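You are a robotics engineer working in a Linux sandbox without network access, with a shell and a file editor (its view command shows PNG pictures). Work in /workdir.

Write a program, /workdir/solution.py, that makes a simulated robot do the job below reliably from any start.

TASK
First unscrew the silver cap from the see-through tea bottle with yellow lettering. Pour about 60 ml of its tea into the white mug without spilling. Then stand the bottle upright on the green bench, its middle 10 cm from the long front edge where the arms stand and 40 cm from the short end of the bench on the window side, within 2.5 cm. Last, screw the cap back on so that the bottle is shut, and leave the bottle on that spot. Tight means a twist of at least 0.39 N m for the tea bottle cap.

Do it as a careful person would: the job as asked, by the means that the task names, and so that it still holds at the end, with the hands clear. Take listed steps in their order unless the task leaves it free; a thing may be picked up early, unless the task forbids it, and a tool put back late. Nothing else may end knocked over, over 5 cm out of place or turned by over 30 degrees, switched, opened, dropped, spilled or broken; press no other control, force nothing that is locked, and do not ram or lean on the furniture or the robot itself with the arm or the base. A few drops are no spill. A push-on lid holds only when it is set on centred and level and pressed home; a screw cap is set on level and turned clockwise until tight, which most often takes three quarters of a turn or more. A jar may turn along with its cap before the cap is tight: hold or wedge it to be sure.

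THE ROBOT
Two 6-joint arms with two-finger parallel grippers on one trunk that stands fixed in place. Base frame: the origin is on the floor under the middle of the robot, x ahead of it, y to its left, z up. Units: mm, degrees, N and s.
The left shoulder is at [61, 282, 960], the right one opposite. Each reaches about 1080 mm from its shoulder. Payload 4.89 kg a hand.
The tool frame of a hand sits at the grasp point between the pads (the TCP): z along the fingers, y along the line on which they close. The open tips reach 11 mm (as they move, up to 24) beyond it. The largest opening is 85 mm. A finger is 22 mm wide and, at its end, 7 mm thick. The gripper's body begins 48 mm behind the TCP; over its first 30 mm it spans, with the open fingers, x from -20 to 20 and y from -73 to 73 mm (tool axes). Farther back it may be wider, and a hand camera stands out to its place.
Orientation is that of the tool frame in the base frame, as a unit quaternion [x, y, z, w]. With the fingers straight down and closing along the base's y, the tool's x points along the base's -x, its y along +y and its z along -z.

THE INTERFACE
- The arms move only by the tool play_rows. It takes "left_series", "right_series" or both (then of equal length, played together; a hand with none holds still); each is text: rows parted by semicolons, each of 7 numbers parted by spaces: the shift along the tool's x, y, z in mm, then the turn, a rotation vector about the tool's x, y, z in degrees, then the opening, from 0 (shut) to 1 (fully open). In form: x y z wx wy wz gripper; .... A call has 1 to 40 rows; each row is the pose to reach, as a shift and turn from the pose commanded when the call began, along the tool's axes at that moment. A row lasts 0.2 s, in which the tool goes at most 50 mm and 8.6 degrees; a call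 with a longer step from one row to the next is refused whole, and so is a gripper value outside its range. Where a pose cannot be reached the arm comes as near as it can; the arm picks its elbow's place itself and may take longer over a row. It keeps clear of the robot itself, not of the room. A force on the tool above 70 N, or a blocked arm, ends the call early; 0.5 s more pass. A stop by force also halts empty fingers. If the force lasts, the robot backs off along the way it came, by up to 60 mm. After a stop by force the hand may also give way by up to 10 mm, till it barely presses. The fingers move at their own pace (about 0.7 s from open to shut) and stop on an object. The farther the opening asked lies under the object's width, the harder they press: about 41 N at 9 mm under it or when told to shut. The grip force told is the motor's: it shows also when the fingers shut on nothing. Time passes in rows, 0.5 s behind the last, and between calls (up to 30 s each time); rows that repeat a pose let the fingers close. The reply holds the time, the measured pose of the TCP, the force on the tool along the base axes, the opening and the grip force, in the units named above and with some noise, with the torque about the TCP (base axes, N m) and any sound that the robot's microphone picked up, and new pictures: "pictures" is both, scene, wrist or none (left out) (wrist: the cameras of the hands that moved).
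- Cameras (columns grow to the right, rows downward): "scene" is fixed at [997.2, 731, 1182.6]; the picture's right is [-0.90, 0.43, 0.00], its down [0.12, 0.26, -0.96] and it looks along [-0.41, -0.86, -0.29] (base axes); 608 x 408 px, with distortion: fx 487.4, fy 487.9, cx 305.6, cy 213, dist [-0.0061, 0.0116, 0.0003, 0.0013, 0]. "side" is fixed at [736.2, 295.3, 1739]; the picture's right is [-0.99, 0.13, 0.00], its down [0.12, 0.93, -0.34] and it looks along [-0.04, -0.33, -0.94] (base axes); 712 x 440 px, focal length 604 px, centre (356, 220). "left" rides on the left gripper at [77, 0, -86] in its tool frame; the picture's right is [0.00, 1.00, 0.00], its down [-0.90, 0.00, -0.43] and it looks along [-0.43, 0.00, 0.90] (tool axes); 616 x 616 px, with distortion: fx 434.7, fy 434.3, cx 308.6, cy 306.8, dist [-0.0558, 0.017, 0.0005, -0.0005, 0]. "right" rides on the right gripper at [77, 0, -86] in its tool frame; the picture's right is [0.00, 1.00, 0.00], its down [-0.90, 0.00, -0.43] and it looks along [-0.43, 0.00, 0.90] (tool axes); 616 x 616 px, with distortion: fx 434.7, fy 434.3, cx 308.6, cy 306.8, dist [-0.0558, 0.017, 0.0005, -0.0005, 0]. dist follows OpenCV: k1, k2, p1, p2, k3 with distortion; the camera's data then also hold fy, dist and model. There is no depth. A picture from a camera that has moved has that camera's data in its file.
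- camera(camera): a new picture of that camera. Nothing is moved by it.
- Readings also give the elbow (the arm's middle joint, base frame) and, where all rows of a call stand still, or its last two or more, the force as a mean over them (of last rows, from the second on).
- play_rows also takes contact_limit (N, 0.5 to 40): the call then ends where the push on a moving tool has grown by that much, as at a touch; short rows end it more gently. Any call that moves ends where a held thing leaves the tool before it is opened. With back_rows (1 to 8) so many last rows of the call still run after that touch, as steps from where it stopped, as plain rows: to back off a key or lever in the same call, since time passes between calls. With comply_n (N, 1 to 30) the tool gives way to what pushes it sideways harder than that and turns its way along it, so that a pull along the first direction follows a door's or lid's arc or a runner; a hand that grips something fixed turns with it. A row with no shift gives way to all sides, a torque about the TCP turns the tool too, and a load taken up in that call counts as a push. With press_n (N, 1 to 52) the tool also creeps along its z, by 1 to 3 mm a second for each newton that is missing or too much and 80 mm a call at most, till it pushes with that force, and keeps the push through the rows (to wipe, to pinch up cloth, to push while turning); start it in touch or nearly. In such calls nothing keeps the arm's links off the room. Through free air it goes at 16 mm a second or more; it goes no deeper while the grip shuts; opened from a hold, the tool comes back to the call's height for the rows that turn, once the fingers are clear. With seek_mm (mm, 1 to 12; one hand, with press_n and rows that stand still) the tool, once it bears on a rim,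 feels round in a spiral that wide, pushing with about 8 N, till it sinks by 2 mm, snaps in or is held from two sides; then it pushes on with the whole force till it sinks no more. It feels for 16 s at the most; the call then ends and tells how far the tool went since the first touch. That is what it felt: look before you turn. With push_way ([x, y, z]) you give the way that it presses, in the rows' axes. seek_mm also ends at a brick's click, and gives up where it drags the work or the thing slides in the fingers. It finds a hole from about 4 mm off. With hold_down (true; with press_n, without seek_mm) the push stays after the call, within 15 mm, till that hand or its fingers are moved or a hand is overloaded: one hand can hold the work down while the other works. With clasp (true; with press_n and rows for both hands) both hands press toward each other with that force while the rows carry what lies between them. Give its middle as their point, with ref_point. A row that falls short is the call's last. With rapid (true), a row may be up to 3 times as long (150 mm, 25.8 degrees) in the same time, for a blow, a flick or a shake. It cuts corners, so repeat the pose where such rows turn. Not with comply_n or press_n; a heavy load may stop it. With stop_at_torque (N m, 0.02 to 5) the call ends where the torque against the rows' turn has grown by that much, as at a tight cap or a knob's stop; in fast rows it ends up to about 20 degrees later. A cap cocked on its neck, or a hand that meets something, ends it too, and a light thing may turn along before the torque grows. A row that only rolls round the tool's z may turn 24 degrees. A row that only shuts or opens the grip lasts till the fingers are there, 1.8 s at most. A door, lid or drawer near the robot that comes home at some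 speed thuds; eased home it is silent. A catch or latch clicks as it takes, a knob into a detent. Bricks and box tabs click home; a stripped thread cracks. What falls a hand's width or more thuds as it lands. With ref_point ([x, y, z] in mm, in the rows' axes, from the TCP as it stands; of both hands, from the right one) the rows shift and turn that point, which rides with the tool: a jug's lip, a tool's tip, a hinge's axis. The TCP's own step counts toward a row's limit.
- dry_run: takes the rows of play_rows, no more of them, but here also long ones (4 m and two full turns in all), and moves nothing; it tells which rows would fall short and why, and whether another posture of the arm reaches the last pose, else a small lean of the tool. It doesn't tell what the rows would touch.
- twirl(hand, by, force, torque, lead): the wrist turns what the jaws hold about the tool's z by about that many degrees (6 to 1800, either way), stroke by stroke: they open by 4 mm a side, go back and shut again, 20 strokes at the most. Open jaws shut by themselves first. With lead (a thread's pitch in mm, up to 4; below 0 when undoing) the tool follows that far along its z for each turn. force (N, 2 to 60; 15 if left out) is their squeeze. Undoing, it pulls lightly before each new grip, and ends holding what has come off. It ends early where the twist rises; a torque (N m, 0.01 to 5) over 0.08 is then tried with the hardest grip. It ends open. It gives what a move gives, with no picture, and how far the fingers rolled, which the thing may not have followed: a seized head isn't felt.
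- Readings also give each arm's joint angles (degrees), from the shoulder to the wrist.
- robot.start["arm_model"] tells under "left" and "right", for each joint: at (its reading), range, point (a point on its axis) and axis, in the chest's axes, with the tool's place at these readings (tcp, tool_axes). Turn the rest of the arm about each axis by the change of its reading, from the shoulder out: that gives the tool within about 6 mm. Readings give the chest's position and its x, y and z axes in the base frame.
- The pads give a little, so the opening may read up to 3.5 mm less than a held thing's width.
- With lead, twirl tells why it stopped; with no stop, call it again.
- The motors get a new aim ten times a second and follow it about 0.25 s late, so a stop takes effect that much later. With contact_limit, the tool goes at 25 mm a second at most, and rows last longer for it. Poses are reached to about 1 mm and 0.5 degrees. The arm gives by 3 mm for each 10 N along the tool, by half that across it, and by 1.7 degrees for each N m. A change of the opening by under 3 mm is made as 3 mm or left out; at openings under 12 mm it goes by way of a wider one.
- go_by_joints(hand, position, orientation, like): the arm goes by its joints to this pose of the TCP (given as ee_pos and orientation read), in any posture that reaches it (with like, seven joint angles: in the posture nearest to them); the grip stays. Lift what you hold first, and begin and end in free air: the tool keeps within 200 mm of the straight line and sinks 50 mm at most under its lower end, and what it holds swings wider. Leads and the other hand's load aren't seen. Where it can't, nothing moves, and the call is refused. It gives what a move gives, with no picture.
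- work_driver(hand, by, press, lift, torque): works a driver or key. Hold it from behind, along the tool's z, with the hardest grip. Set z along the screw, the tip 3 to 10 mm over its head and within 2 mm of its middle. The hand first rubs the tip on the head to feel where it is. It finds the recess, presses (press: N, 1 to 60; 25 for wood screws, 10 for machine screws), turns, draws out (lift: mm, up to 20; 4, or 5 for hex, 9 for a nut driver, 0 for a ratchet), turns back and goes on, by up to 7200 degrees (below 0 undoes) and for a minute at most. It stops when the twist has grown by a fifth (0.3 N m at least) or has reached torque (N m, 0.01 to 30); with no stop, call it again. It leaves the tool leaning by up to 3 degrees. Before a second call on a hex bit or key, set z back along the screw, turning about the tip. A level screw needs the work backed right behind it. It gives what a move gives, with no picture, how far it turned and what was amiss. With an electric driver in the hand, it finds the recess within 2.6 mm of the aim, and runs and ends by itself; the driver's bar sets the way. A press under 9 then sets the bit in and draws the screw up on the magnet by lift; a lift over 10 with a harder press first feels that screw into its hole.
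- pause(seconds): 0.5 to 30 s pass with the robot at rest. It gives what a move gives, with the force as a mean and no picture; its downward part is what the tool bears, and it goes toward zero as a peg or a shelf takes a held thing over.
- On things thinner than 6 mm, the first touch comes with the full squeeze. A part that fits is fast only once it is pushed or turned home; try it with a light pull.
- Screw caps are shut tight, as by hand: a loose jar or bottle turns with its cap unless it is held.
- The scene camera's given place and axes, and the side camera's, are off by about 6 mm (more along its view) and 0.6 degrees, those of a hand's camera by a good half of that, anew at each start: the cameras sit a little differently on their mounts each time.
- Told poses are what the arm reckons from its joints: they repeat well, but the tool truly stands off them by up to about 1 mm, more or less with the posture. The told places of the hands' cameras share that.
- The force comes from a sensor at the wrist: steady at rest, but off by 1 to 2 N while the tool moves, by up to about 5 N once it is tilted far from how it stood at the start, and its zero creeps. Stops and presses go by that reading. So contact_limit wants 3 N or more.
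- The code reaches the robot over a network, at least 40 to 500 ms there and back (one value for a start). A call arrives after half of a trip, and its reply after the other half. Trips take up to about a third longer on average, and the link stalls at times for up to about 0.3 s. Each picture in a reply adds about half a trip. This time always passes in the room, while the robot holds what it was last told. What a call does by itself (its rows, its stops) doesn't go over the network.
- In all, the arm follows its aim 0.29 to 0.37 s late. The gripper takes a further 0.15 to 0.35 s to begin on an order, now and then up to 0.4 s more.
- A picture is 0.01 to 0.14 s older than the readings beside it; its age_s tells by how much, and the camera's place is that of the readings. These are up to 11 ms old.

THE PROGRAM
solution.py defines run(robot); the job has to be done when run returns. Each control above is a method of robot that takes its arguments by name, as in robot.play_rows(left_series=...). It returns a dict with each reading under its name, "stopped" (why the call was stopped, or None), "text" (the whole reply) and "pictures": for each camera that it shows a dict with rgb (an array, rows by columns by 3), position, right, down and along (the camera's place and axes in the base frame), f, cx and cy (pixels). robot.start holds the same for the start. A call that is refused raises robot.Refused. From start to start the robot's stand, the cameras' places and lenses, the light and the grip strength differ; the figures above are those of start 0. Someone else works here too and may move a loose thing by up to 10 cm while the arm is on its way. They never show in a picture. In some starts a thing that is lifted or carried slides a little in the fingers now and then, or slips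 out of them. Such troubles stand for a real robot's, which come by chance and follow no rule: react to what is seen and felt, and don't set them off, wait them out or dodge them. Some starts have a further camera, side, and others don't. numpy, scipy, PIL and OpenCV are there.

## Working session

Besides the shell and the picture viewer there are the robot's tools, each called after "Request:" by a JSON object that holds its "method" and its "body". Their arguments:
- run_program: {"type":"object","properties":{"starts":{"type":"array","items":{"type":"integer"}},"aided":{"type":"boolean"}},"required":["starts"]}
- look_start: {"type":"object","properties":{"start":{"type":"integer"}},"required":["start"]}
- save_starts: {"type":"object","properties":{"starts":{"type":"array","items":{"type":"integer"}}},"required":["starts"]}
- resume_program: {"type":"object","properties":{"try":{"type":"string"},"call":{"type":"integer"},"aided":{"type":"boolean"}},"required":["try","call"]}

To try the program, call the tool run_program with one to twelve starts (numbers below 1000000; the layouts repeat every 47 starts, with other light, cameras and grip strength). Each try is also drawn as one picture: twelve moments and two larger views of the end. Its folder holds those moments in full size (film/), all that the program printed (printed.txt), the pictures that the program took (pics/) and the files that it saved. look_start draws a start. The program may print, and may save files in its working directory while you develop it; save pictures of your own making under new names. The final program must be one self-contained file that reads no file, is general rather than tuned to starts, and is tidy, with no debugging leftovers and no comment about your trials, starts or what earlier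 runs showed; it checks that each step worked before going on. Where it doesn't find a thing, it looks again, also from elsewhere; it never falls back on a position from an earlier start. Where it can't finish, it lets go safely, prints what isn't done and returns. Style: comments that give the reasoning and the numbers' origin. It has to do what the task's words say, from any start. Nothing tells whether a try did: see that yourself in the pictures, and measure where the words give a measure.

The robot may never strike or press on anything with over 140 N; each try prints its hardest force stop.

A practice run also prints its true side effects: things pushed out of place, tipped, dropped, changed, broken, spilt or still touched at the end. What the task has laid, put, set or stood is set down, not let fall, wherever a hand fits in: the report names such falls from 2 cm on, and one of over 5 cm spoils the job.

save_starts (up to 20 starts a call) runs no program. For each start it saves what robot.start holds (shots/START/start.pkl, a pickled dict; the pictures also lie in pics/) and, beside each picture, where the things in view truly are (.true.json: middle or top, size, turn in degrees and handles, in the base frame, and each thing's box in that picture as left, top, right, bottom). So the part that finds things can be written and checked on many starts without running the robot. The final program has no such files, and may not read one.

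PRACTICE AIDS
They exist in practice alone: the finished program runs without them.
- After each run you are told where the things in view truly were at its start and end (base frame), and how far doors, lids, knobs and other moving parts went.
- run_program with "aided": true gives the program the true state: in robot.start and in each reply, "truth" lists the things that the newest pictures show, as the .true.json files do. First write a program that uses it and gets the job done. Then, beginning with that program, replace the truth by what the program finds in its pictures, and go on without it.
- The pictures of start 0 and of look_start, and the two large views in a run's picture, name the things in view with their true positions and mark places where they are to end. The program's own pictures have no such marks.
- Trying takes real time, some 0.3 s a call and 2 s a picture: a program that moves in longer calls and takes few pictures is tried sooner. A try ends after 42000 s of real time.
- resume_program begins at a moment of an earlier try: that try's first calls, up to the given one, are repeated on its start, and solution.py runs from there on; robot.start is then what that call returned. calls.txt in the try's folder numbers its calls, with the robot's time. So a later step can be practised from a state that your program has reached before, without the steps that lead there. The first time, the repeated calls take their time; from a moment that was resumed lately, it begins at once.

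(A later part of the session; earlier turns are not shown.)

View /workdir/v/a.png

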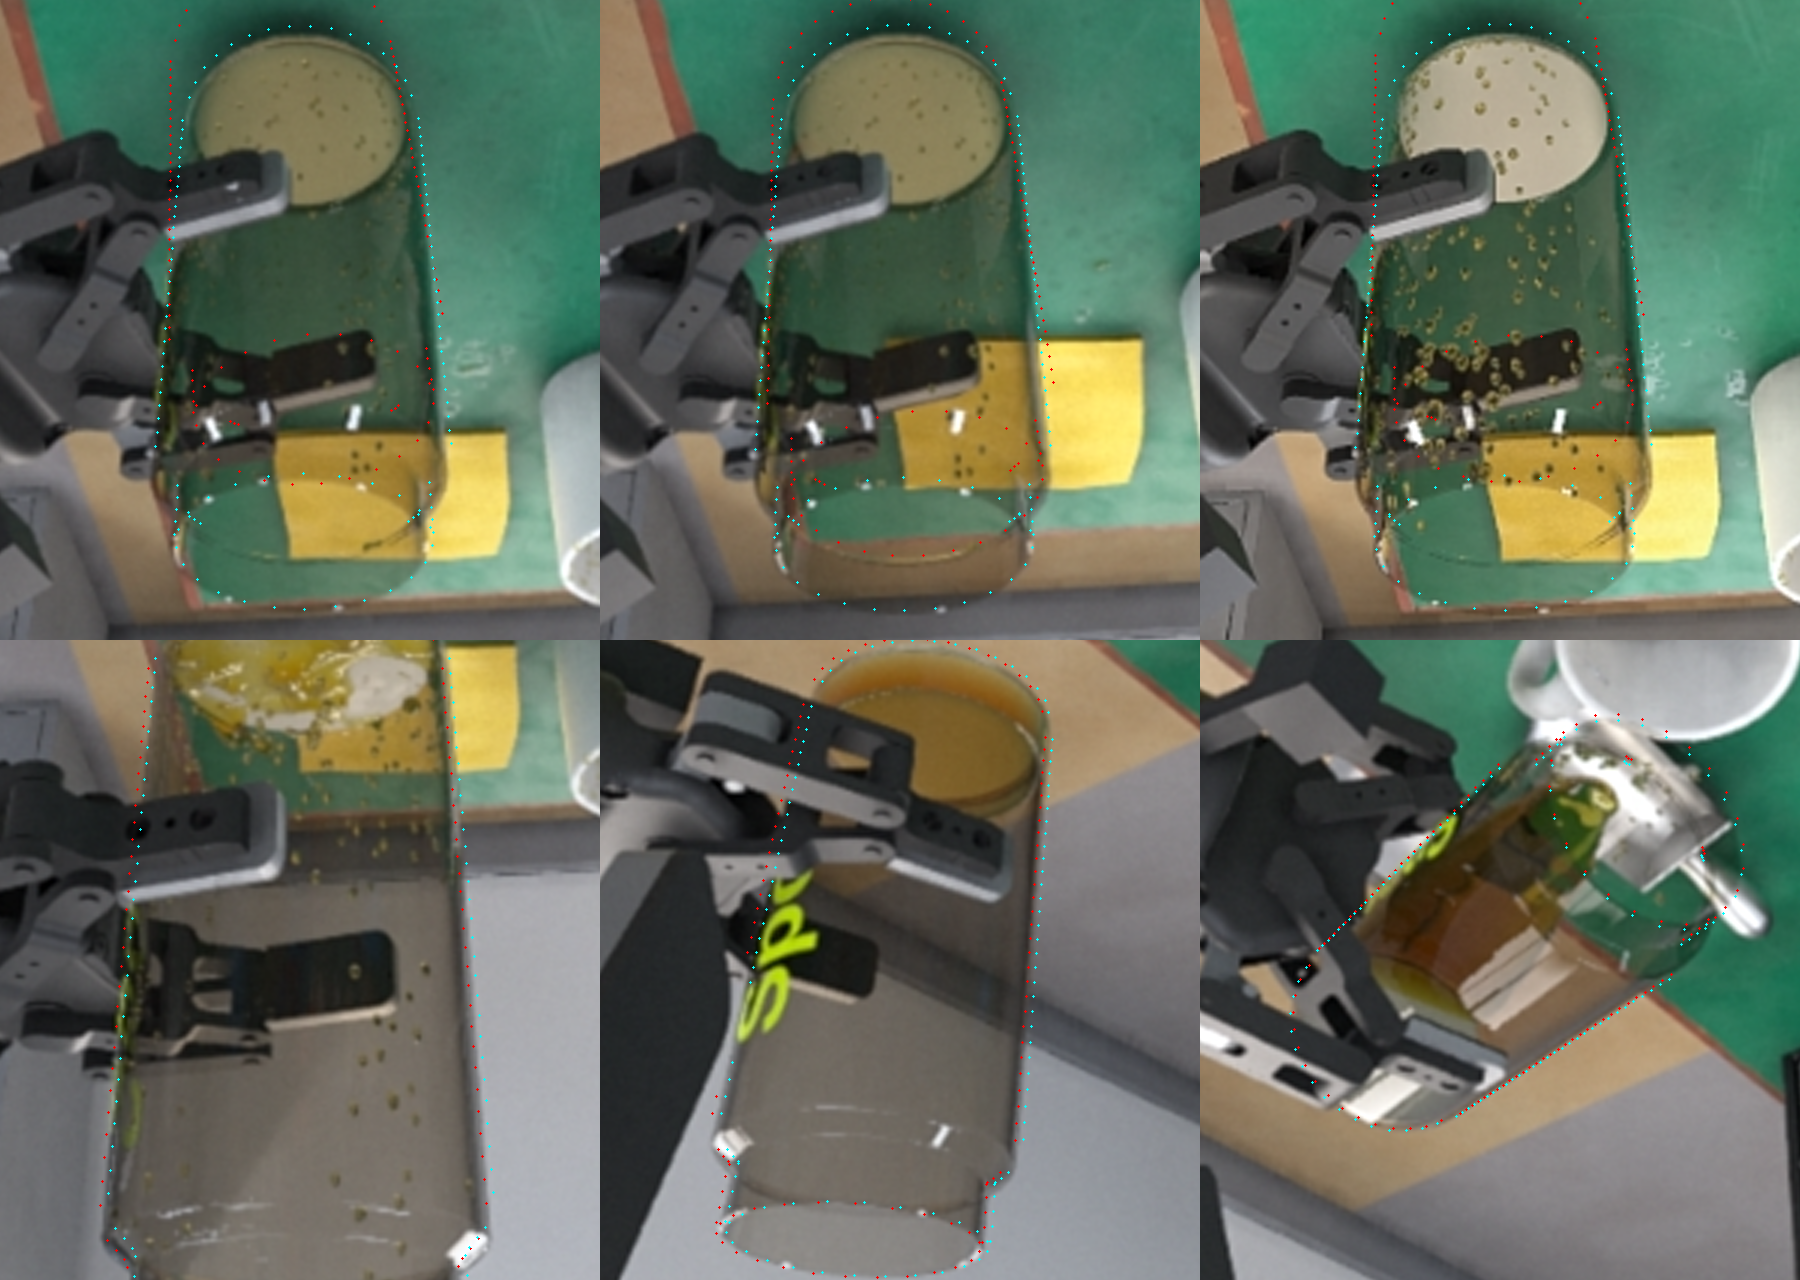

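```bash
cd /workdir && ls && cat build.sh && wc -l src/*.py && cat src/00_head.py src/10_camera.py src/20_models.py
```

```text
build.sh
crop.py
dbg.py
dev.py
e1.py
e2.py
e3.py
e4.py
e5.py
e6.py
e7.py
errs.pkl
fcal.py
k2.py
k3.py
k4.py
kin.py
lib0.py
mm.py
mont.py
old
pics
runs
shots
solution.py
src
start0
t1.py
t10.py
t11.py
t12.py
t13.py
t14.py
t15.py
t16.py
t17.py
t18.py
t2.py
t20.py
t21.py
t22.py
t23.py
t24.py
t25.py
t26.py
t3.py
t4.py
t5.py
t6.py
t7.py
t8.py
t9.py
tab.py
v
vis.py
x1.py
x2.py
x3.py
x4.py
xh.py
zoom.py
#!/bin/bash
# build.sh            -> final ; build.sh dbg [exp.py] -> practice
cd /workdir
python3 - "$@" <<'PY'
import sys,glob
parts=[open(f).read().strip('\n') for f in sorted(glob.glob('src/*.py'))]
s=''
for p in parts:
    s+=('' if not s else '\n\n' if p.startswith('    ') else '\n\n\n')+p
s+='\n'
if len(sys.argv)>1: s+=open('dbg.py').read()
if len(sys.argv)>2: s+=open(sys.argv[2]).read()
open('solution.py','w').write(s)
compile(s,'solution.py','exec')
PY
   48 src/00_head.py
  133 src/10_camera.py
  122 src/20_models.py
  114 src/30_find.py
  135 src/40_arm.py
  466 src/50_job.py
   23 src/80_run.py
 1041 total
"""Opens the tea bottle, pours 60 ml into the mug, stands the bottle on its spot and shuts it.

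The right hand holds the bottle from the side and pours by rolling. The left hand works the cap
from above, and its camera watches the mug and how the bottle sits in the right hand.
Lengths are in mm, angles in degrees, and a thing's place is the middle of its foot.
"""
import itertools

import cv2
import numpy as np
from scipy.spatial.transform import Rotation

UP = np.array([0.0, 0.0, 1.0])

# The robot, from its description and its arm model.
MAX_OPENING = 85.0
CAMERA_PLACE = np.array([77.0, 0.0, -86.0])     # a hand camera in its tool frame
CAMERA_SLANT = 25.5                             # its view leans this far toward the fingers
LEFT_SHOULDER = np.array([60.0, 420.0, 960.0])  # on the left arm's first axis
WRIST_LENGTH = 270.0                            # from the wrist's middle to the TCP
WRIST_REACH = 910.0                             # from the shoulder; the arm is straight at 922

# The job.
SPOT = (100.0, 400.0)       # from the bench's front edge and from its end on the window side
SPOT_SLACK = 12.0           # half of what is allowed; the other half is for errors of sight
POUR_ML = 60.0
POUR_SLACK = 8.0            # twice the scatter of reading the tea's level before and after
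TWIST_WANTED = 0.62         # N m; well over the 0.39 asked, and about how tight the cap comes
TWIST_LEAST = 0.45          # the 0.39 asked plus the sensor's error

# The things, as measured in pictures and with the jaws.
TRIM = 10.5                 # the brown edging round the green mat
BOTTLE_WIDTH = 81.6         # as the jaws read it
CAP_WIDTH = 77.0
BOTTLE_HEIGHT = 180.0
CAP_HEIGHT = 18.0
CAP_SEAT = 164.0            # the shut cap's lower edge above the bottle's foot
THREAD_PITCH = 4.0          # the thread is three quarters of a turn long
MUG_HEIGHT = 95.0
INNER_RADIUS = 40.0
MOUTH_RADIUS = 33.0
WEIR_HEAD = 2.5             # the tea stands this high over the lip after SETTLE_TIME
SETTLE_TIME = 8.0

GRIP_HEIGHT = 80.0          # above the bottle's centre of mass, and the wrist clears the bench
APPROACH_YAW = 15.0         # the right hand comes a little from its own side
CARRY_HEIGHT = 160.0        # the foot clears the mug and the pail even if it slides by 50 mm
HAND_ROOM = 135.0           # the bottle's radius, the left hand's and 25 mm to spare
# ---------------------------------------------------------------- cameras and outline fitting

def unit(v):
    return v / np.linalg.norm(v, axis=-1, keepdims=True)


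def turn(rotvec_deg):
    return Rotation.from_rotvec(rotvec_deg, degrees=True).as_matrix()


class View:
    """One picture with its camera. `axes` holds right, down and along as columns."""

    def __init__(self, picture):
        self.rgb = np.asarray(picture["rgb"])
        self.place = np.array(picture["position"], float)
        self.axes = np.column_stack([picture[k] for k in ("right", "down", "along")])
        self.f = np.array([picture["f"], picture.get("fy", picture["f"])], float)
        self.centre = np.array([picture["cx"], picture["cy"]], float)
        self.dist = np.array(picture.get("dist", np.zeros(5)), float)
        self.free = np.ones(self.rgb.shape[:2], np.float32)      # 0 where the own hand is in the way
        self.smooth = cv2.GaussianBlur(self.rgb.astype(np.float32), (0, 0), 0.8)
        # On a log scale an edge has the same strength in dim and in bright light.
        self.log = np.log(self.smooth + 20.0)
        self.grey = self.log.mean(axis=2)

    def project(self, points):
        local = (points - self.place) @ self.axes
        depth = np.maximum(local[..., 2], 1.0)
        x, y = np.clip(local[..., 0] / depth, -2, 2), np.clip(local[..., 1] / depth, -2, 2)
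        k1, k2, p1, p2, k3 = self.dist
        r2 = x * x + y * y
        k = 1 + r2 * (k1 + r2 * (k2 + r2 * k3))
        bent = np.stack([x * k + 2 * p1 * x * y + p2 * (r2 + 2 * x * x),
                         y * k + p1 * (r2 + 2 * y * y) + 2 * p2 * x * y], axis=-1)
        return bent * self.f + self.centre

    def on_plane(self, pixels, height):
        """Where the lines of sight through these pixels meet a level plane."""
        lens = np.array([[self.f[0], 0, self.centre[0]], [0, self.f[1], self.centre[1]], [0, 0, 1]])
        flat = cv2.undistortPoints(pixels.reshape(-1, 1, 2).astype(float), lens, self.dist)[:, 0]
        rays = np.column_stack([flat, np.ones(len(flat))]) @ self.axes.T
        return self.place + rays * (height - self.place[2]) / np.minimum(rays[:, 2:], -1e-3)

    def ratio(self, a, b):
        """The log ratio of two colour channels (0 red, 1 green, 2 blue), which shade leaves alone."""
        return self.log[..., a] - self.log[..., b]


def sample(image, pixels, border=cv2.BORDER_REPLICATE):
    """The image's values at any array of (column, row) positions."""
    flat = pixels.reshape(-1, 2).astype(np.float32)
    count = len(flat)
    flat = np.vstack([flat, np.zeros((-count % 1024, 2), np.float32)])    # remap wants a grid
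    values = cv2.remap(image, flat.reshape(-1, 1024, 2), None, cv2.INTER_LINEAR, borderMode=border)
    return values.reshape((-1,) + image.shape[2:])[:count].reshape(pixels.shape[:-1] + image.shape[2:])


class Outline:
    """Fits a model's edges to a picture.

    model(params) takes rows of parameters and gives, for each row, the edge points, their
    tangents and a direction out of the thing (all in 3D), and which points count. `sign` tells
    for each point whether the feature is higher (1) or lower (-1) inside, or may be either (0).
    """

    def __init__(self, view, model, sign, feature=None, strong=0.04):
        self.view, self.model, self.sign, self.strong = view, model, np.asarray(sign), strong
        feature = view.log if feature is None else feature
        self.feature = feature.reshape(feature.shape[:2] + (-1,))

    def pixels(self, params):
        points, tangents, outward, counts = self.model(np.atleast_2d(params))
        at = self.view.project(points)
        along = self.view.project(points + 0.5 * tangents) - at
        normal = unit(np.stack([along[..., 1], -along[..., 0]], axis=-1) + 1e-9)
        side = np.sum((self.view.project(points + 0.5 * outward) - at) * normal, axis=-1)
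        seen = counts & (sample(self.view.free, at, cv2.BORDER_CONSTANT) > 0.99)
        return at, normal * np.where(side < 0, -1, 1)[..., None], seen

    def slope(self, at, normal, reach, sign):
        """How steeply the feature changes across the edge, per pixel."""
        step = (sample(self.feature, at - reach * normal) - sample(self.feature, at + reach * normal))
        step = step / (2 * min(reach, 1.5))          # an edge is about 3 px wide
        return np.where(sign == 0, np.sqrt((step ** 2).mean(axis=-1)), sign * step.mean(axis=-1))

    def score(self, params, reach=1.0):
        """For each row, the share of the visible outline that lies on an edge."""
        at, normal, seen = self.pixels(params)
        hit = np.clip(self.slope(at, normal, reach, self.sign) / self.strong, 0, 1)
        return (hit * seen).sum(axis=-1) / np.maximum(seen.sum(axis=-1), 0.25 * seen.shape[-1])

    def refine(self, params, prior, spread, reaches=(5, 3, 2, 2)):
        """Gauss-Newton steps onto the nearest good edges; `spread` is the prior's uncertainty."""
        params, spread = np.array(params, float), np.asarray(spread, float)
        for reach in reaches:
            nudged = np.vstack([params, params + 0.01 * np.eye(len(params))])
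            at, normal, seen = self.pixels(nudged)
            jacobian = np.sum((at[1:] - at[0]) * normal[0], axis=-1).T / 0.01
            offsets = np.arange(-reach, reach + 0.01, 0.25)
            line = at[0][:, None] + offsets[:, None] * normal[0][:, None]
            slope = self.slope(line, normal[0][:, None], 0.75, self.sign[:, None])
            peak = np.zeros(slope.shape, bool)
            peak[:, 1:-1] = (slope[:, 1:-1] >= slope[:, :-2]) & (slope[:, 1:-1] >= slope[:, 2:])
            merit = peak * np.sqrt(np.maximum(slope, 0)) * np.exp(-0.5 * (offsets / reach) ** 2)
            best = merit.argmax(axis=1)
            miss = offsets[best]
            rows = np.arange(len(best))
            trust = seen[0] * (merit[rows, best] > 0) * np.clip(slope[rows, best] / self.strong, 0, 1)
            change = np.zeros(len(params))
            for _ in range(6):                       # reweighting drops points on foreign edges
                weight = trust / (1 + ((miss - jacobian @ change) / (0.3 * reach)) ** 2)
                change = np.linalg.solve((jacobian.T * weight) @ jacobian + np.diag(spread ** -2.0),
                                         (jacobian.T * weight) @ miss + (prior - params) / spread ** 2)
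            params += change
        return params

    def search(self, prior, spread, candidates, reach=2.5, keep=6):
        """Refines the best few of the candidates; gives the winner and its score."""
        prior, candidates = np.asarray(prior, float), np.asarray(candidates, float)
        scores = np.concatenate([self.score(candidates[i:i + 400], reach)
                                 for i in range(0, len(candidates), 400)])
        reaches = (2 * reach, reach, 2, 2)
        fits = np.array([self.refine(c, prior, spread, reaches)
                         for c in candidates[np.argsort(-scores)[:keep]]])
        scores = self.score(fits)
        return fits[scores.argmax()], float(scores.max())


def grid(centre, *ranges):
    """All combinations of offsets from `centre`; a range is (half width, step) or None."""
    axes = [[0.0] if r is None else np.arange(-r[0], r[0] + 1e-6, r[1]) for r in ranges]
    return np.asarray(centre, float) + np.array(list(itertools.product(*axes)))
# ---------------------------------------------------------------- what the things look like

def finger_edges():
    """The sharp edges of the two open finger pads in the tool frame, as measured in pictures."""
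    edges = [((-11, 42.5, -20), (-11, 42.5, 4), (-1, 0, 0), -1, 14),     # dark pad, far edge
             ((-6, 42.5, 10.2), (6, 42.5, 10.2), (0, 0, 1), -1, 8),      # dark pad, tip
             ((11, 43.75, -24), (11, 43.75, 5), (0, -1, 0), 1, 12),      # light strip, inner edge
             ((11, 49, -24), (11, 49, -10), (0, 1, 0), 1, 6),            # light strip, outer edge
             ((11, 44.5, 6.9), (11, 48.2, 6.9), (0, 0, 1), 0, 5),        # light strip, tip
             ((7.7, 44.5, -27.8), (7.7, 48.2, -27.8), (-1, 0, 0), 1, 6)]  # light strip, heel
    rows = []
    for start, end, outward, sign, count in edges:
        for mirror in np.array([[1, 1, 1], [1, -1, 1]]):
            rows += [[*(p * mirror), *(unit(np.subtract(end, start)) * mirror), *(outward * mirror), sign]
                     for p in np.linspace(start, end, count)]
    rows = np.array(rows)
    return rows[:, :3], rows[:, 3:6], rows[:, 6:9], rows[:, 9]


def mount_error(view, tcp, tool):
    """How far the told place of a hand camera is off, from where its own open fingers show.

    The told place is off by some 3 mm, but the jaws pass the bottle with only 1 mm a side.
    Gives a shift and a turn in the tool's axes, and the score of the fit.
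    """
    points, tangents, outward, sign = finger_edges()
    camera = (view.place - tcp) @ tool

    def model(params):
        moved = (points - camera - params[:, None, :3]) @ turn(params[:, 3:]) + camera
        return tcp + moved @ tool.T, tangents @ tool.T, outward @ tool.T, True

    candidates = grid(np.zeros(6), (10, 1), (7, 1), (14, 2), None, None, None)
    return Outline(view, model, sign).search(np.zeros(6), [3, 2.5, 4.5, 0.35, 0.35, 0.35], candidates,
                                             reach=4, keep=12)


def own_hand_mask(view, tcp, tool, opening):
    """1 where the picture is free of the camera's own fingers and palm."""
    free = np.ones(view.rgb.shape[:2], np.uint8)
    half, tip = opening / 2, 12 + 0.4 * (MAX_OPENING - opening)
    pad = [(x, half + y, z) for x in (-12, 12) for y, z in ((-0.7, tip), (8, tip), (-0.7, -30), (22, -8), (35, -45))]
    link = [(x, y, z) for x in (-20, 20) for y, z in ((half + 5, -27), (half + 18, -30), (22, -55), (75, -55))]
    palm = [(x, y, z) for x in (-20, 14) for y in (-30, 30) for z in (-55, -60)]
    for part in (pad, link, palm):
        for mirror in ((1, 1, 1), (1, -1, 1)):
            pixels = view.project(tcp + (np.array(part) * mirror) @ tool.T)
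            cv2.fillConvexPoly(free, cv2.convexHull(pixels.round().astype(np.int32)), 0)
    return free.astype(np.float32)


def amber(view):
    """Tea: far redder than blue, and redder than green, which the yellow cloth and letters aren't."""
    return (view.ratio(0, 2) > 0.7) & (view.ratio(0, 1) > 0.1) & (view.ratio(1, 2) > 0.45)


def pale(view):
    """White or silver: little colour, and lighter than most of the picture."""
    return (np.ptp(view.log, axis=2) < 0.3) & (view.grey > np.median(view.grey))


class Lathe:
    """The outline of a turned shape, from any side.

    `walls` are (radius, height) pairs joined by a surface whose two outlines show; `rings` are
    circular edges, with the span of their angle counted from the side that faces the camera.
    `colours` are the weights of log red, green and blue in which its edges show best. `patch`
    marks a colour that shows on its axis at `patch_height`, which tells where to try the outline.
    """

    def __init__(self, walls=(), rings=(), colours=None, patch=None, patch_height=0.0):
        self.colours, self.patch, self.patch_height = colours, patch, patch_height
        rows = []
        for (r0, h0), (r1, h1), count, sign in walls:
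            lean = (r0 - r1) / (h1 - h0)
            rows += [(r, h, lean, side, sign) for side in (-1, 1)
                     for r, h in np.linspace((r0, h0), (r1, h1), count)]
        self.wall_count = len(rows)
        for r, h, (first, last), count, sign in rings:
            rows += [(r, h, 0, angle, sign) for angle in np.radians(np.linspace(first, last, count))]
        self.radius, self.height, self.lean, self.angle, self.sign = np.array(rows, float).T

    def edges(self, view, foot, axis):
        """Edge points for rows of foot points and axes, as Outline wants them."""
        foot, axis = np.broadcast_arrays(foot[:, None], np.atleast_2d(axis)[:, None])
        sight = view.place - foot
        above = np.sum(sight * axis, axis=-1)
        level = sight - above[..., None] * axis
        front = unit(level)
        # A wall's outline lies where the line of sight grazes it.
        graze = (self.radius - self.lean * (above - self.height)) / np.linalg.norm(level, axis=-1)
        wall = np.arange(len(self.radius)) < self.wall_count
        angle = np.where(wall, self.angle * np.arccos(np.clip(graze, -1, 1)), self.angle)[..., None]
        radial = np.cos(angle) * front + np.sin(angle) * np.cross(axis, front)
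        points = foot + self.height[:, None] * axis + self.radius[:, None] * radial
        outward = radial + self.lean[:, None] * axis
        tangents = np.where(wall[:, None], unit(np.cross(outward, view.place - points)), np.cross(axis, radial))
        # The far side of a ring shows only from above it.
        shows = np.where(wall, np.abs(graze) < 0.97, (np.cos(self.angle) > 0) | (above > self.height + 10))
        return points, tangents, outward, shows

    def outline(self, view, placed):
        """`placed` turns rows of parameters into foot points and axes."""
        feature = None if self.colours is None else view.log @ np.array(self.colours, np.float32)
        return Outline(view, lambda params: self.edges(view, *placed(params)), self.sign, feature)


# Sizes as measured in close pictures. The white mug and the shiny top of the cap are lighter
# than what lies behind them. The smoky bottle is darker, and less green where it mirrors the room.
BODY_WALLS = [((42.2, 8), (42.2, 150), 30, -1), ((40.9, 155), (36.9, 159), 3, -1)]
FOOT_RING = (40.8, 1, (-75, 75), 16, -1)
OPEN_BOTTLE = Lathe(BODY_WALLS + [((35.3, 162), (35.3, 178), 5, -1)],
                    [FOOT_RING, (34.8, 179.7, (0, 345), 24, 0)],
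                    colours=(-1, 2, 0), patch=amber, patch_height=10)
SHUT_BOTTLE = Lathe(BODY_WALLS + [((39.9, 165), (39.9, 179), 4, 0)],
                    [FOOT_RING, (39.7, 180.7, (0, 345), 24, 0), (39.7, 163, (-75, 75), 12, 0)],
                    colours=(-1, 2, 0), patch=amber, patch_height=10)
MUG = Lathe([((39.6, 8), (39.6, 90), 12, 1)],
            [(39.6, 94.7, (110, 250), 20, 1), (35.7, 94.7, (0, 345), 24, -1), (38, 2, (-60, 60), 12, 1)],
            patch=pale, patch_height=80)
CAP = Lathe([], [(39.2, 18, (90, 270), 30, 1), (39.2, 18, (-80, 80), 20, 0), (39.5, 0, (-50, 50), 12, 0)],
            patch=pale, patch_height=CAP_HEIGHT)
```

```bash
cd /workdir && cat src/30_find.py src/40_arm.py
```

```text
# ---------------------------------------------------------------- finding things in pictures

def green(view):
    """The bench's mat: green 0.6 to 0.9 over red; unlike the blue pail it isn't under blue."""
    return (view.ratio(1, 0) > 0.3) & (view.ratio(1, 2) > 0)


def mat_corner(view, height):
    """The mat's front corner on the window side (the robot's right), and the front edge's yaw.

    The mat's border is laid onto a plane at this height; None unless both edges show.
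    """
    mask = cv2.morphologyEx(green(view).astype(np.uint8), cv2.MORPH_OPEN, np.ones((3, 3), np.uint8))
    contours = cv2.findContours(mask, cv2.RETR_EXTERNAL, cv2.CHAIN_APPROX_NONE)[0]
    if not contours:
        return None
    pixels = max(contours, key=cv2.contourArea)[:, 0]
    inside = cv2.erode(view.free, np.ones((7, 7)), borderValue=0)[pixels[:, 1], pixels[:, 0]] > 0
    if inside.sum() < 200:
        return None
    border = view.on_plane(pixels[inside], height)
    fits = []
    for yaw in np.arange(-20, 20, 0.1):
        spots = (border @ turn(yaw * UP))[:, :2]
        on_edge = np.abs(spots - np.percentile(spots, 3, axis=0)) < 2
        fits.append((on_edge.sum(), yaw, spots, on_edge))
    _, yaw, spots, on_edge = max(fits, key=lambda fit: fit[0])
    if on_edge.sum(axis=0).min() < 80:
        return None
    return turn(yaw * UP) @ [np.median(spots[on_edge[:, 0], 0]), np.median(spots[on_edge[:, 1], 1]), height], yaw


def spots_of_colour(view, mask, height):
    """Points on a level plane, 4 px apart, that show within patches of this colour."""
    patches = mask.astype(np.uint8)
    contours = cv2.findContours(patches, cv2.RETR_EXTERNAL, cv2.CHAIN_APPROX_SIMPLE)[0]
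    cv2.drawContours(patches, contours, -1, 1, cv2.FILLED)      # a mug's inside lies in shade
    solid = cv2.erode(patches * view.free, np.ones((7, 7), np.uint8))
    pixels = 4 * np.argwhere(solid[::4, ::4])[:, ::-1]
    return view.on_plane(pixels, height) if len(pixels) else np.zeros((0, 3))


def fit_upright(view, shape, feet, height, height_spread):
    """The best fit of an upright shape from among these foot points, and its score."""
    outline = shape.outline(view, lambda foot: (foot, UP))
    return outline.search(height * UP, [1e4, 1e4, height_spread], feet, reach=3, keep=8)


def fit_held(view, shape, foot, axis, tcp, tool, slide, depth, pitch):
    """The foot and axis of a held thing, both in the tool frame, and the score of the fit.

    The flat pads keep it centred and square between them, but it can shift in their plane and
    pitch about the line on which they close. `slide` (along its axis), `depth` (across it) and
    `pitch` are the (half width, step) of the search round the given foot and axis.
    """
    across = np.cross(axis, [0, 1, 0])

    def placed(params):
        swing = turn(params[:, 3:4] * [0, 1, 0] + params[:, 4:5] * across)
        shifted = foot + params[:, :3] @ np.array([axis, across, [0, 1, 0]])
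        return np.einsum("nij,nj->ni", swing, shifted), swing @ axis

    def in_room(params):
        feet, axes = placed(params)
        return tcp + feet @ tool.T, axes @ tool.T

    params, score = shape.outline(view, in_room).search(
        np.zeros(5), [slide[0], depth[0], 0.5, pitch[0], 0.5],
        grid(np.zeros(5), slide, depth, None, pitch, None), reach=5, keep=12)
    feet, axes = placed(params[None])
    return feet[0], axes[0], score


def tea_in_bottle(view, foot):
    """Millilitres in the standing bottle, from the height of the amber patch.

    Its top is the far edge of the surface and its bottom the near edge of the bottle's floor.
    Taking both from one picture cancels what the camera and the foot are off by.
    """
    def height_of(span, heights):
        ring = Lathe([], [(INNER_RADIUS, 0, span, 41, 1)], colours=(1, -1, 0))
        outline = ring.outline(view, lambda rise: (foot + rise * UP, UP))
        at, normal, seen = outline.pixels(heights[:, None])
        slope = np.median(outline.slope(at, normal, 1.5, ring.sign) * seen, axis=1)
        return heights[slope.argmax()], slope.max()

    surface, contrast = height_of((115, 245), np.arange(2, 120, 0.1))
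    floor, _ = height_of((-60, 60), np.arange(-3, 6, 0.1))
    return np.pi * INNER_RADIUS ** 2 * (surface - floor - 2.4) / 1000 if contrast > 0.03 else None


def tea_kept(tilt):
    """Millilitres that stay in the bottle when it has been held at this tilt till the flow dies."""
    sin, cos = np.sin(np.radians(tilt)), np.cos(np.radians(tilt))
    heights = np.arange(2.5, BOTTLE_HEIGHT)
    radii = np.interp(heights, [153, 160], [INNER_RADIUS, MOUTH_RADIUS])
    surface = (heights * cos - radii * sin)[heights > 160].max() + WEIR_HEAD
    fill = np.clip((surface - heights * cos) / sin / radii, -1, 1)
    return np.sum(radii ** 2 * (np.arccos(-fill) + fill * np.sqrt(1 - fill ** 2))) / 1000


def tilt_that_keeps(millilitres):
    tilts = np.arange(110, 20, -0.25)
    return np.interp(millilitres, [tea_kept(tilt) for tilt in tilts], tilts)


def bare_mat(view, corner, bench_axes):
    """A function that tells how far bench points are from anything but bare mat in this picture."""
    cell = 2.0
    ahead, along = np.meshgrid(np.arange(0, 520, cell), np.arange(0, 900, cell), indexing="ij")
    points = corner + np.stack([ahead, along, 0 * ahead], axis=-1) @ bench_axes.T
    bare = sample(green(view) * view.free, view.project(points), cv2.BORDER_CONSTANT) > 0.7
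    room = cell * cv2.distanceTransform(bare.astype(np.uint8), cv2.DIST_L2, 5)
    return lambda spots: sample(room, ((spots - corner) @ bench_axes)[..., 1::-1] / cell, cv2.BORDER_CONSTANT)
# ---------------------------------------------------------------- the arms

class Trouble(Exception):
    """A step that could not be done."""


def pointing_down(yaw, tilt=0.0):
    """Fingers down, leaning by `tilt` toward the heading `yaw`, which the camera looks along too."""
    return turn(yaw * UP) @ turn([0, -tilt, 0]) @ np.diag([-1.0, 1.0, -1.0])


def pointing_level(yaw, dip=0.0):
    """Fingers toward the heading `yaw` and dipped by `dip`, with the camera on top."""
    return turn(yaw * UP) @ turn([0, dip, 0]) @ np.array([[0.0, 0, 1], [0, -1, 0], [1, 0, 0]])


def heading(yaw):
    return turn(yaw * UP)[:, 0]


def yaw_of(direction):
    return np.degrees(np.arctan2(direction[1], direction[0]))


def apart(a, b):
    """The distance as seen from above."""
    return np.linalg.norm((a - b)[..., :2], axis=-1)


def shares(*row_counts):
    """How much of a move is done after each row; the slowest part sets their number."""
    count = max(1, int(np.ceil(max(row_counts))))
    return np.arange(1, count + 1) / count


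def left_reaches(position, fingers=-UP):
    return np.linalg.norm(position - WRIST_LENGTH * fingers - LEFT_SHOULDER, axis=-1) < WRIST_REACH


class Arm:
    """One arm with its hand camera, moved by poses in the base frame."""

    def __init__(self, robot, hand, readings):
        self.robot, self.hand = robot, hand
        self.readings = readings                     # the newest, shared by both arms
        self.opening = 1.0
        view = View(robot.start["pictures"][hand])
        self.camera_place, self.camera_axes = (view.place - self.tcp) @ self.tool, self.tool.T @ view.axes

    def reading(self, name):
        return np.array(self.readings[f"{self.hand}_{name}"], float)

    @property
    def tcp(self):
        return self.reading("ee_pos")

    @property
    def tool(self):
        return Rotation.from_quat(self.reading("orientation")).as_matrix()

    def wait(self, seconds):
        self.readings.update(self.robot.pause(seconds=seconds))

    def look(self, masked=True):
        """A picture placed by the settled arm's readings, so that sight and motion agree."""
        self.wait(0.5)
        view = View(self.robot.camera(camera=self.hand)["pictures"][self.hand])
        view.place, view.axes = self.tcp + self.tool @ self.camera_place, self.tool @ self.camera_axes
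        if masked:
            view.free = own_hand_mask(view, self.tcp, self.tool, self.reading("gripper_width"))
        return view

    def calibrate(self):
        """Finds how the camera sits on the open hand; another background may help a poor fit."""
        for _ in range(3):
            error, score = mount_error(self.look(masked=False), self.tcp, self.tool)
            if score > 0.7:
                self.camera_place, self.camera_axes = self.camera_place + error[:3], turn(error[3:]) @ self.camera_axes
                return
            self.move(self.tcp + [-40, 0, 15])
        raise Trouble(f"the {self.hand} camera doesn't show its own fingers")

    def follow(self, poses, **options):
        """Plays one row for each (position, tool) pose. True unless it was stopped on the way."""
        start, axes = self.tcp, self.tool
        while poses:
            rows = []
            for position, tool in poses[:40]:
                swing = Rotation.from_matrix(axes.T @ tool).as_rotvec(degrees=True)
                if np.linalg.norm(swing) > 170:      # a rotation vector flips over at 180 degrees
                    break
                rows.append([*(position - start) @ axes, *swing, self.opening])
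            series = "; ".join(" ".join(f"{value:.3f}" for value in row) for row in rows)
            self.readings.update(self.robot.play_rows(**{f"{self.hand}_series": series}, **options))
            if self.readings["stopped"]:
                return False
            (start, axes), poses = poses[len(rows) - 1], poses[len(rows):]
        return True

    def line(self, position, tool=None, pace=30.0, spin=7.0):
        """Poses from here to there, at most `pace` mm and `spin` degrees apart."""
        swing = np.zeros(3) if tool is None else Rotation.from_matrix(tool @ self.tool.T).as_rotvec(degrees=True)
        return [(self.tcp + share * (position - self.tcp), turn(share * swing) @ self.tool)
                for share in shares(np.linalg.norm(position - self.tcp) / pace, np.linalg.norm(swing) / spin)]

    def travel(self, poses, **options):
        """Follows poses through free air, so it has to arrive."""
        if not self.follow(poses, **options) or np.linalg.norm(self.tcp - poses[-1][0]) > 8:
            raise Trouble(f"the {self.hand} arm fell short ({self.readings['stopped'] or 'out of reach'})")

    def move(self, position, tool=None, pace=30.0, spin=7.0, **options):
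        self.travel(self.line(position, tool, pace, spin), **options)

    def feel(self, position, tool=None, pace=2.0, limit=4.0):
        """Moves gently; True if it touched something before the end."""
        return not self.follow(self.line(position, tool, pace, 2.0), contact_limit=limit)

    def grip(self, opening):
        """The fingers need up to 0.75 s to begin and 0.7 s to move, so the pose is held for 6 rows."""
        self.opening = opening
        self.follow([(self.tcp, self.tool)] * 6)

    def holds(self, width):
        return self.opening == 0 and abs(self.reading("gripper_width") - width) < 3

    def swing(self, position, yaw, tilt=0.0):
        """Moves a hand that points down. The wrist isn't endless, so yaw 170 to -170 is the long way."""
        joints = self.reading("joint angles")
        tilt_now = np.degrees(np.arctan2(-self.tool[2, 0], -self.tool[2, 2]))
        yaw_now = yaw_of(self.tool[:, 1]) - 90
        yaw_now += 360 * round((joints[6] - joints[0] - yaw_now) / 360)
        self.travel([(self.tcp + share * (position - self.tcp),
                      pointing_down(yaw_now + share * (yaw - yaw_now), tilt_now + share * (tilt - tilt_now)))
                     for share in shares(np.linalg.norm(position - self.tcp) / 30,
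                                         np.hypot(yaw - yaw_now, tilt - tilt_now) / 7.5)])
```

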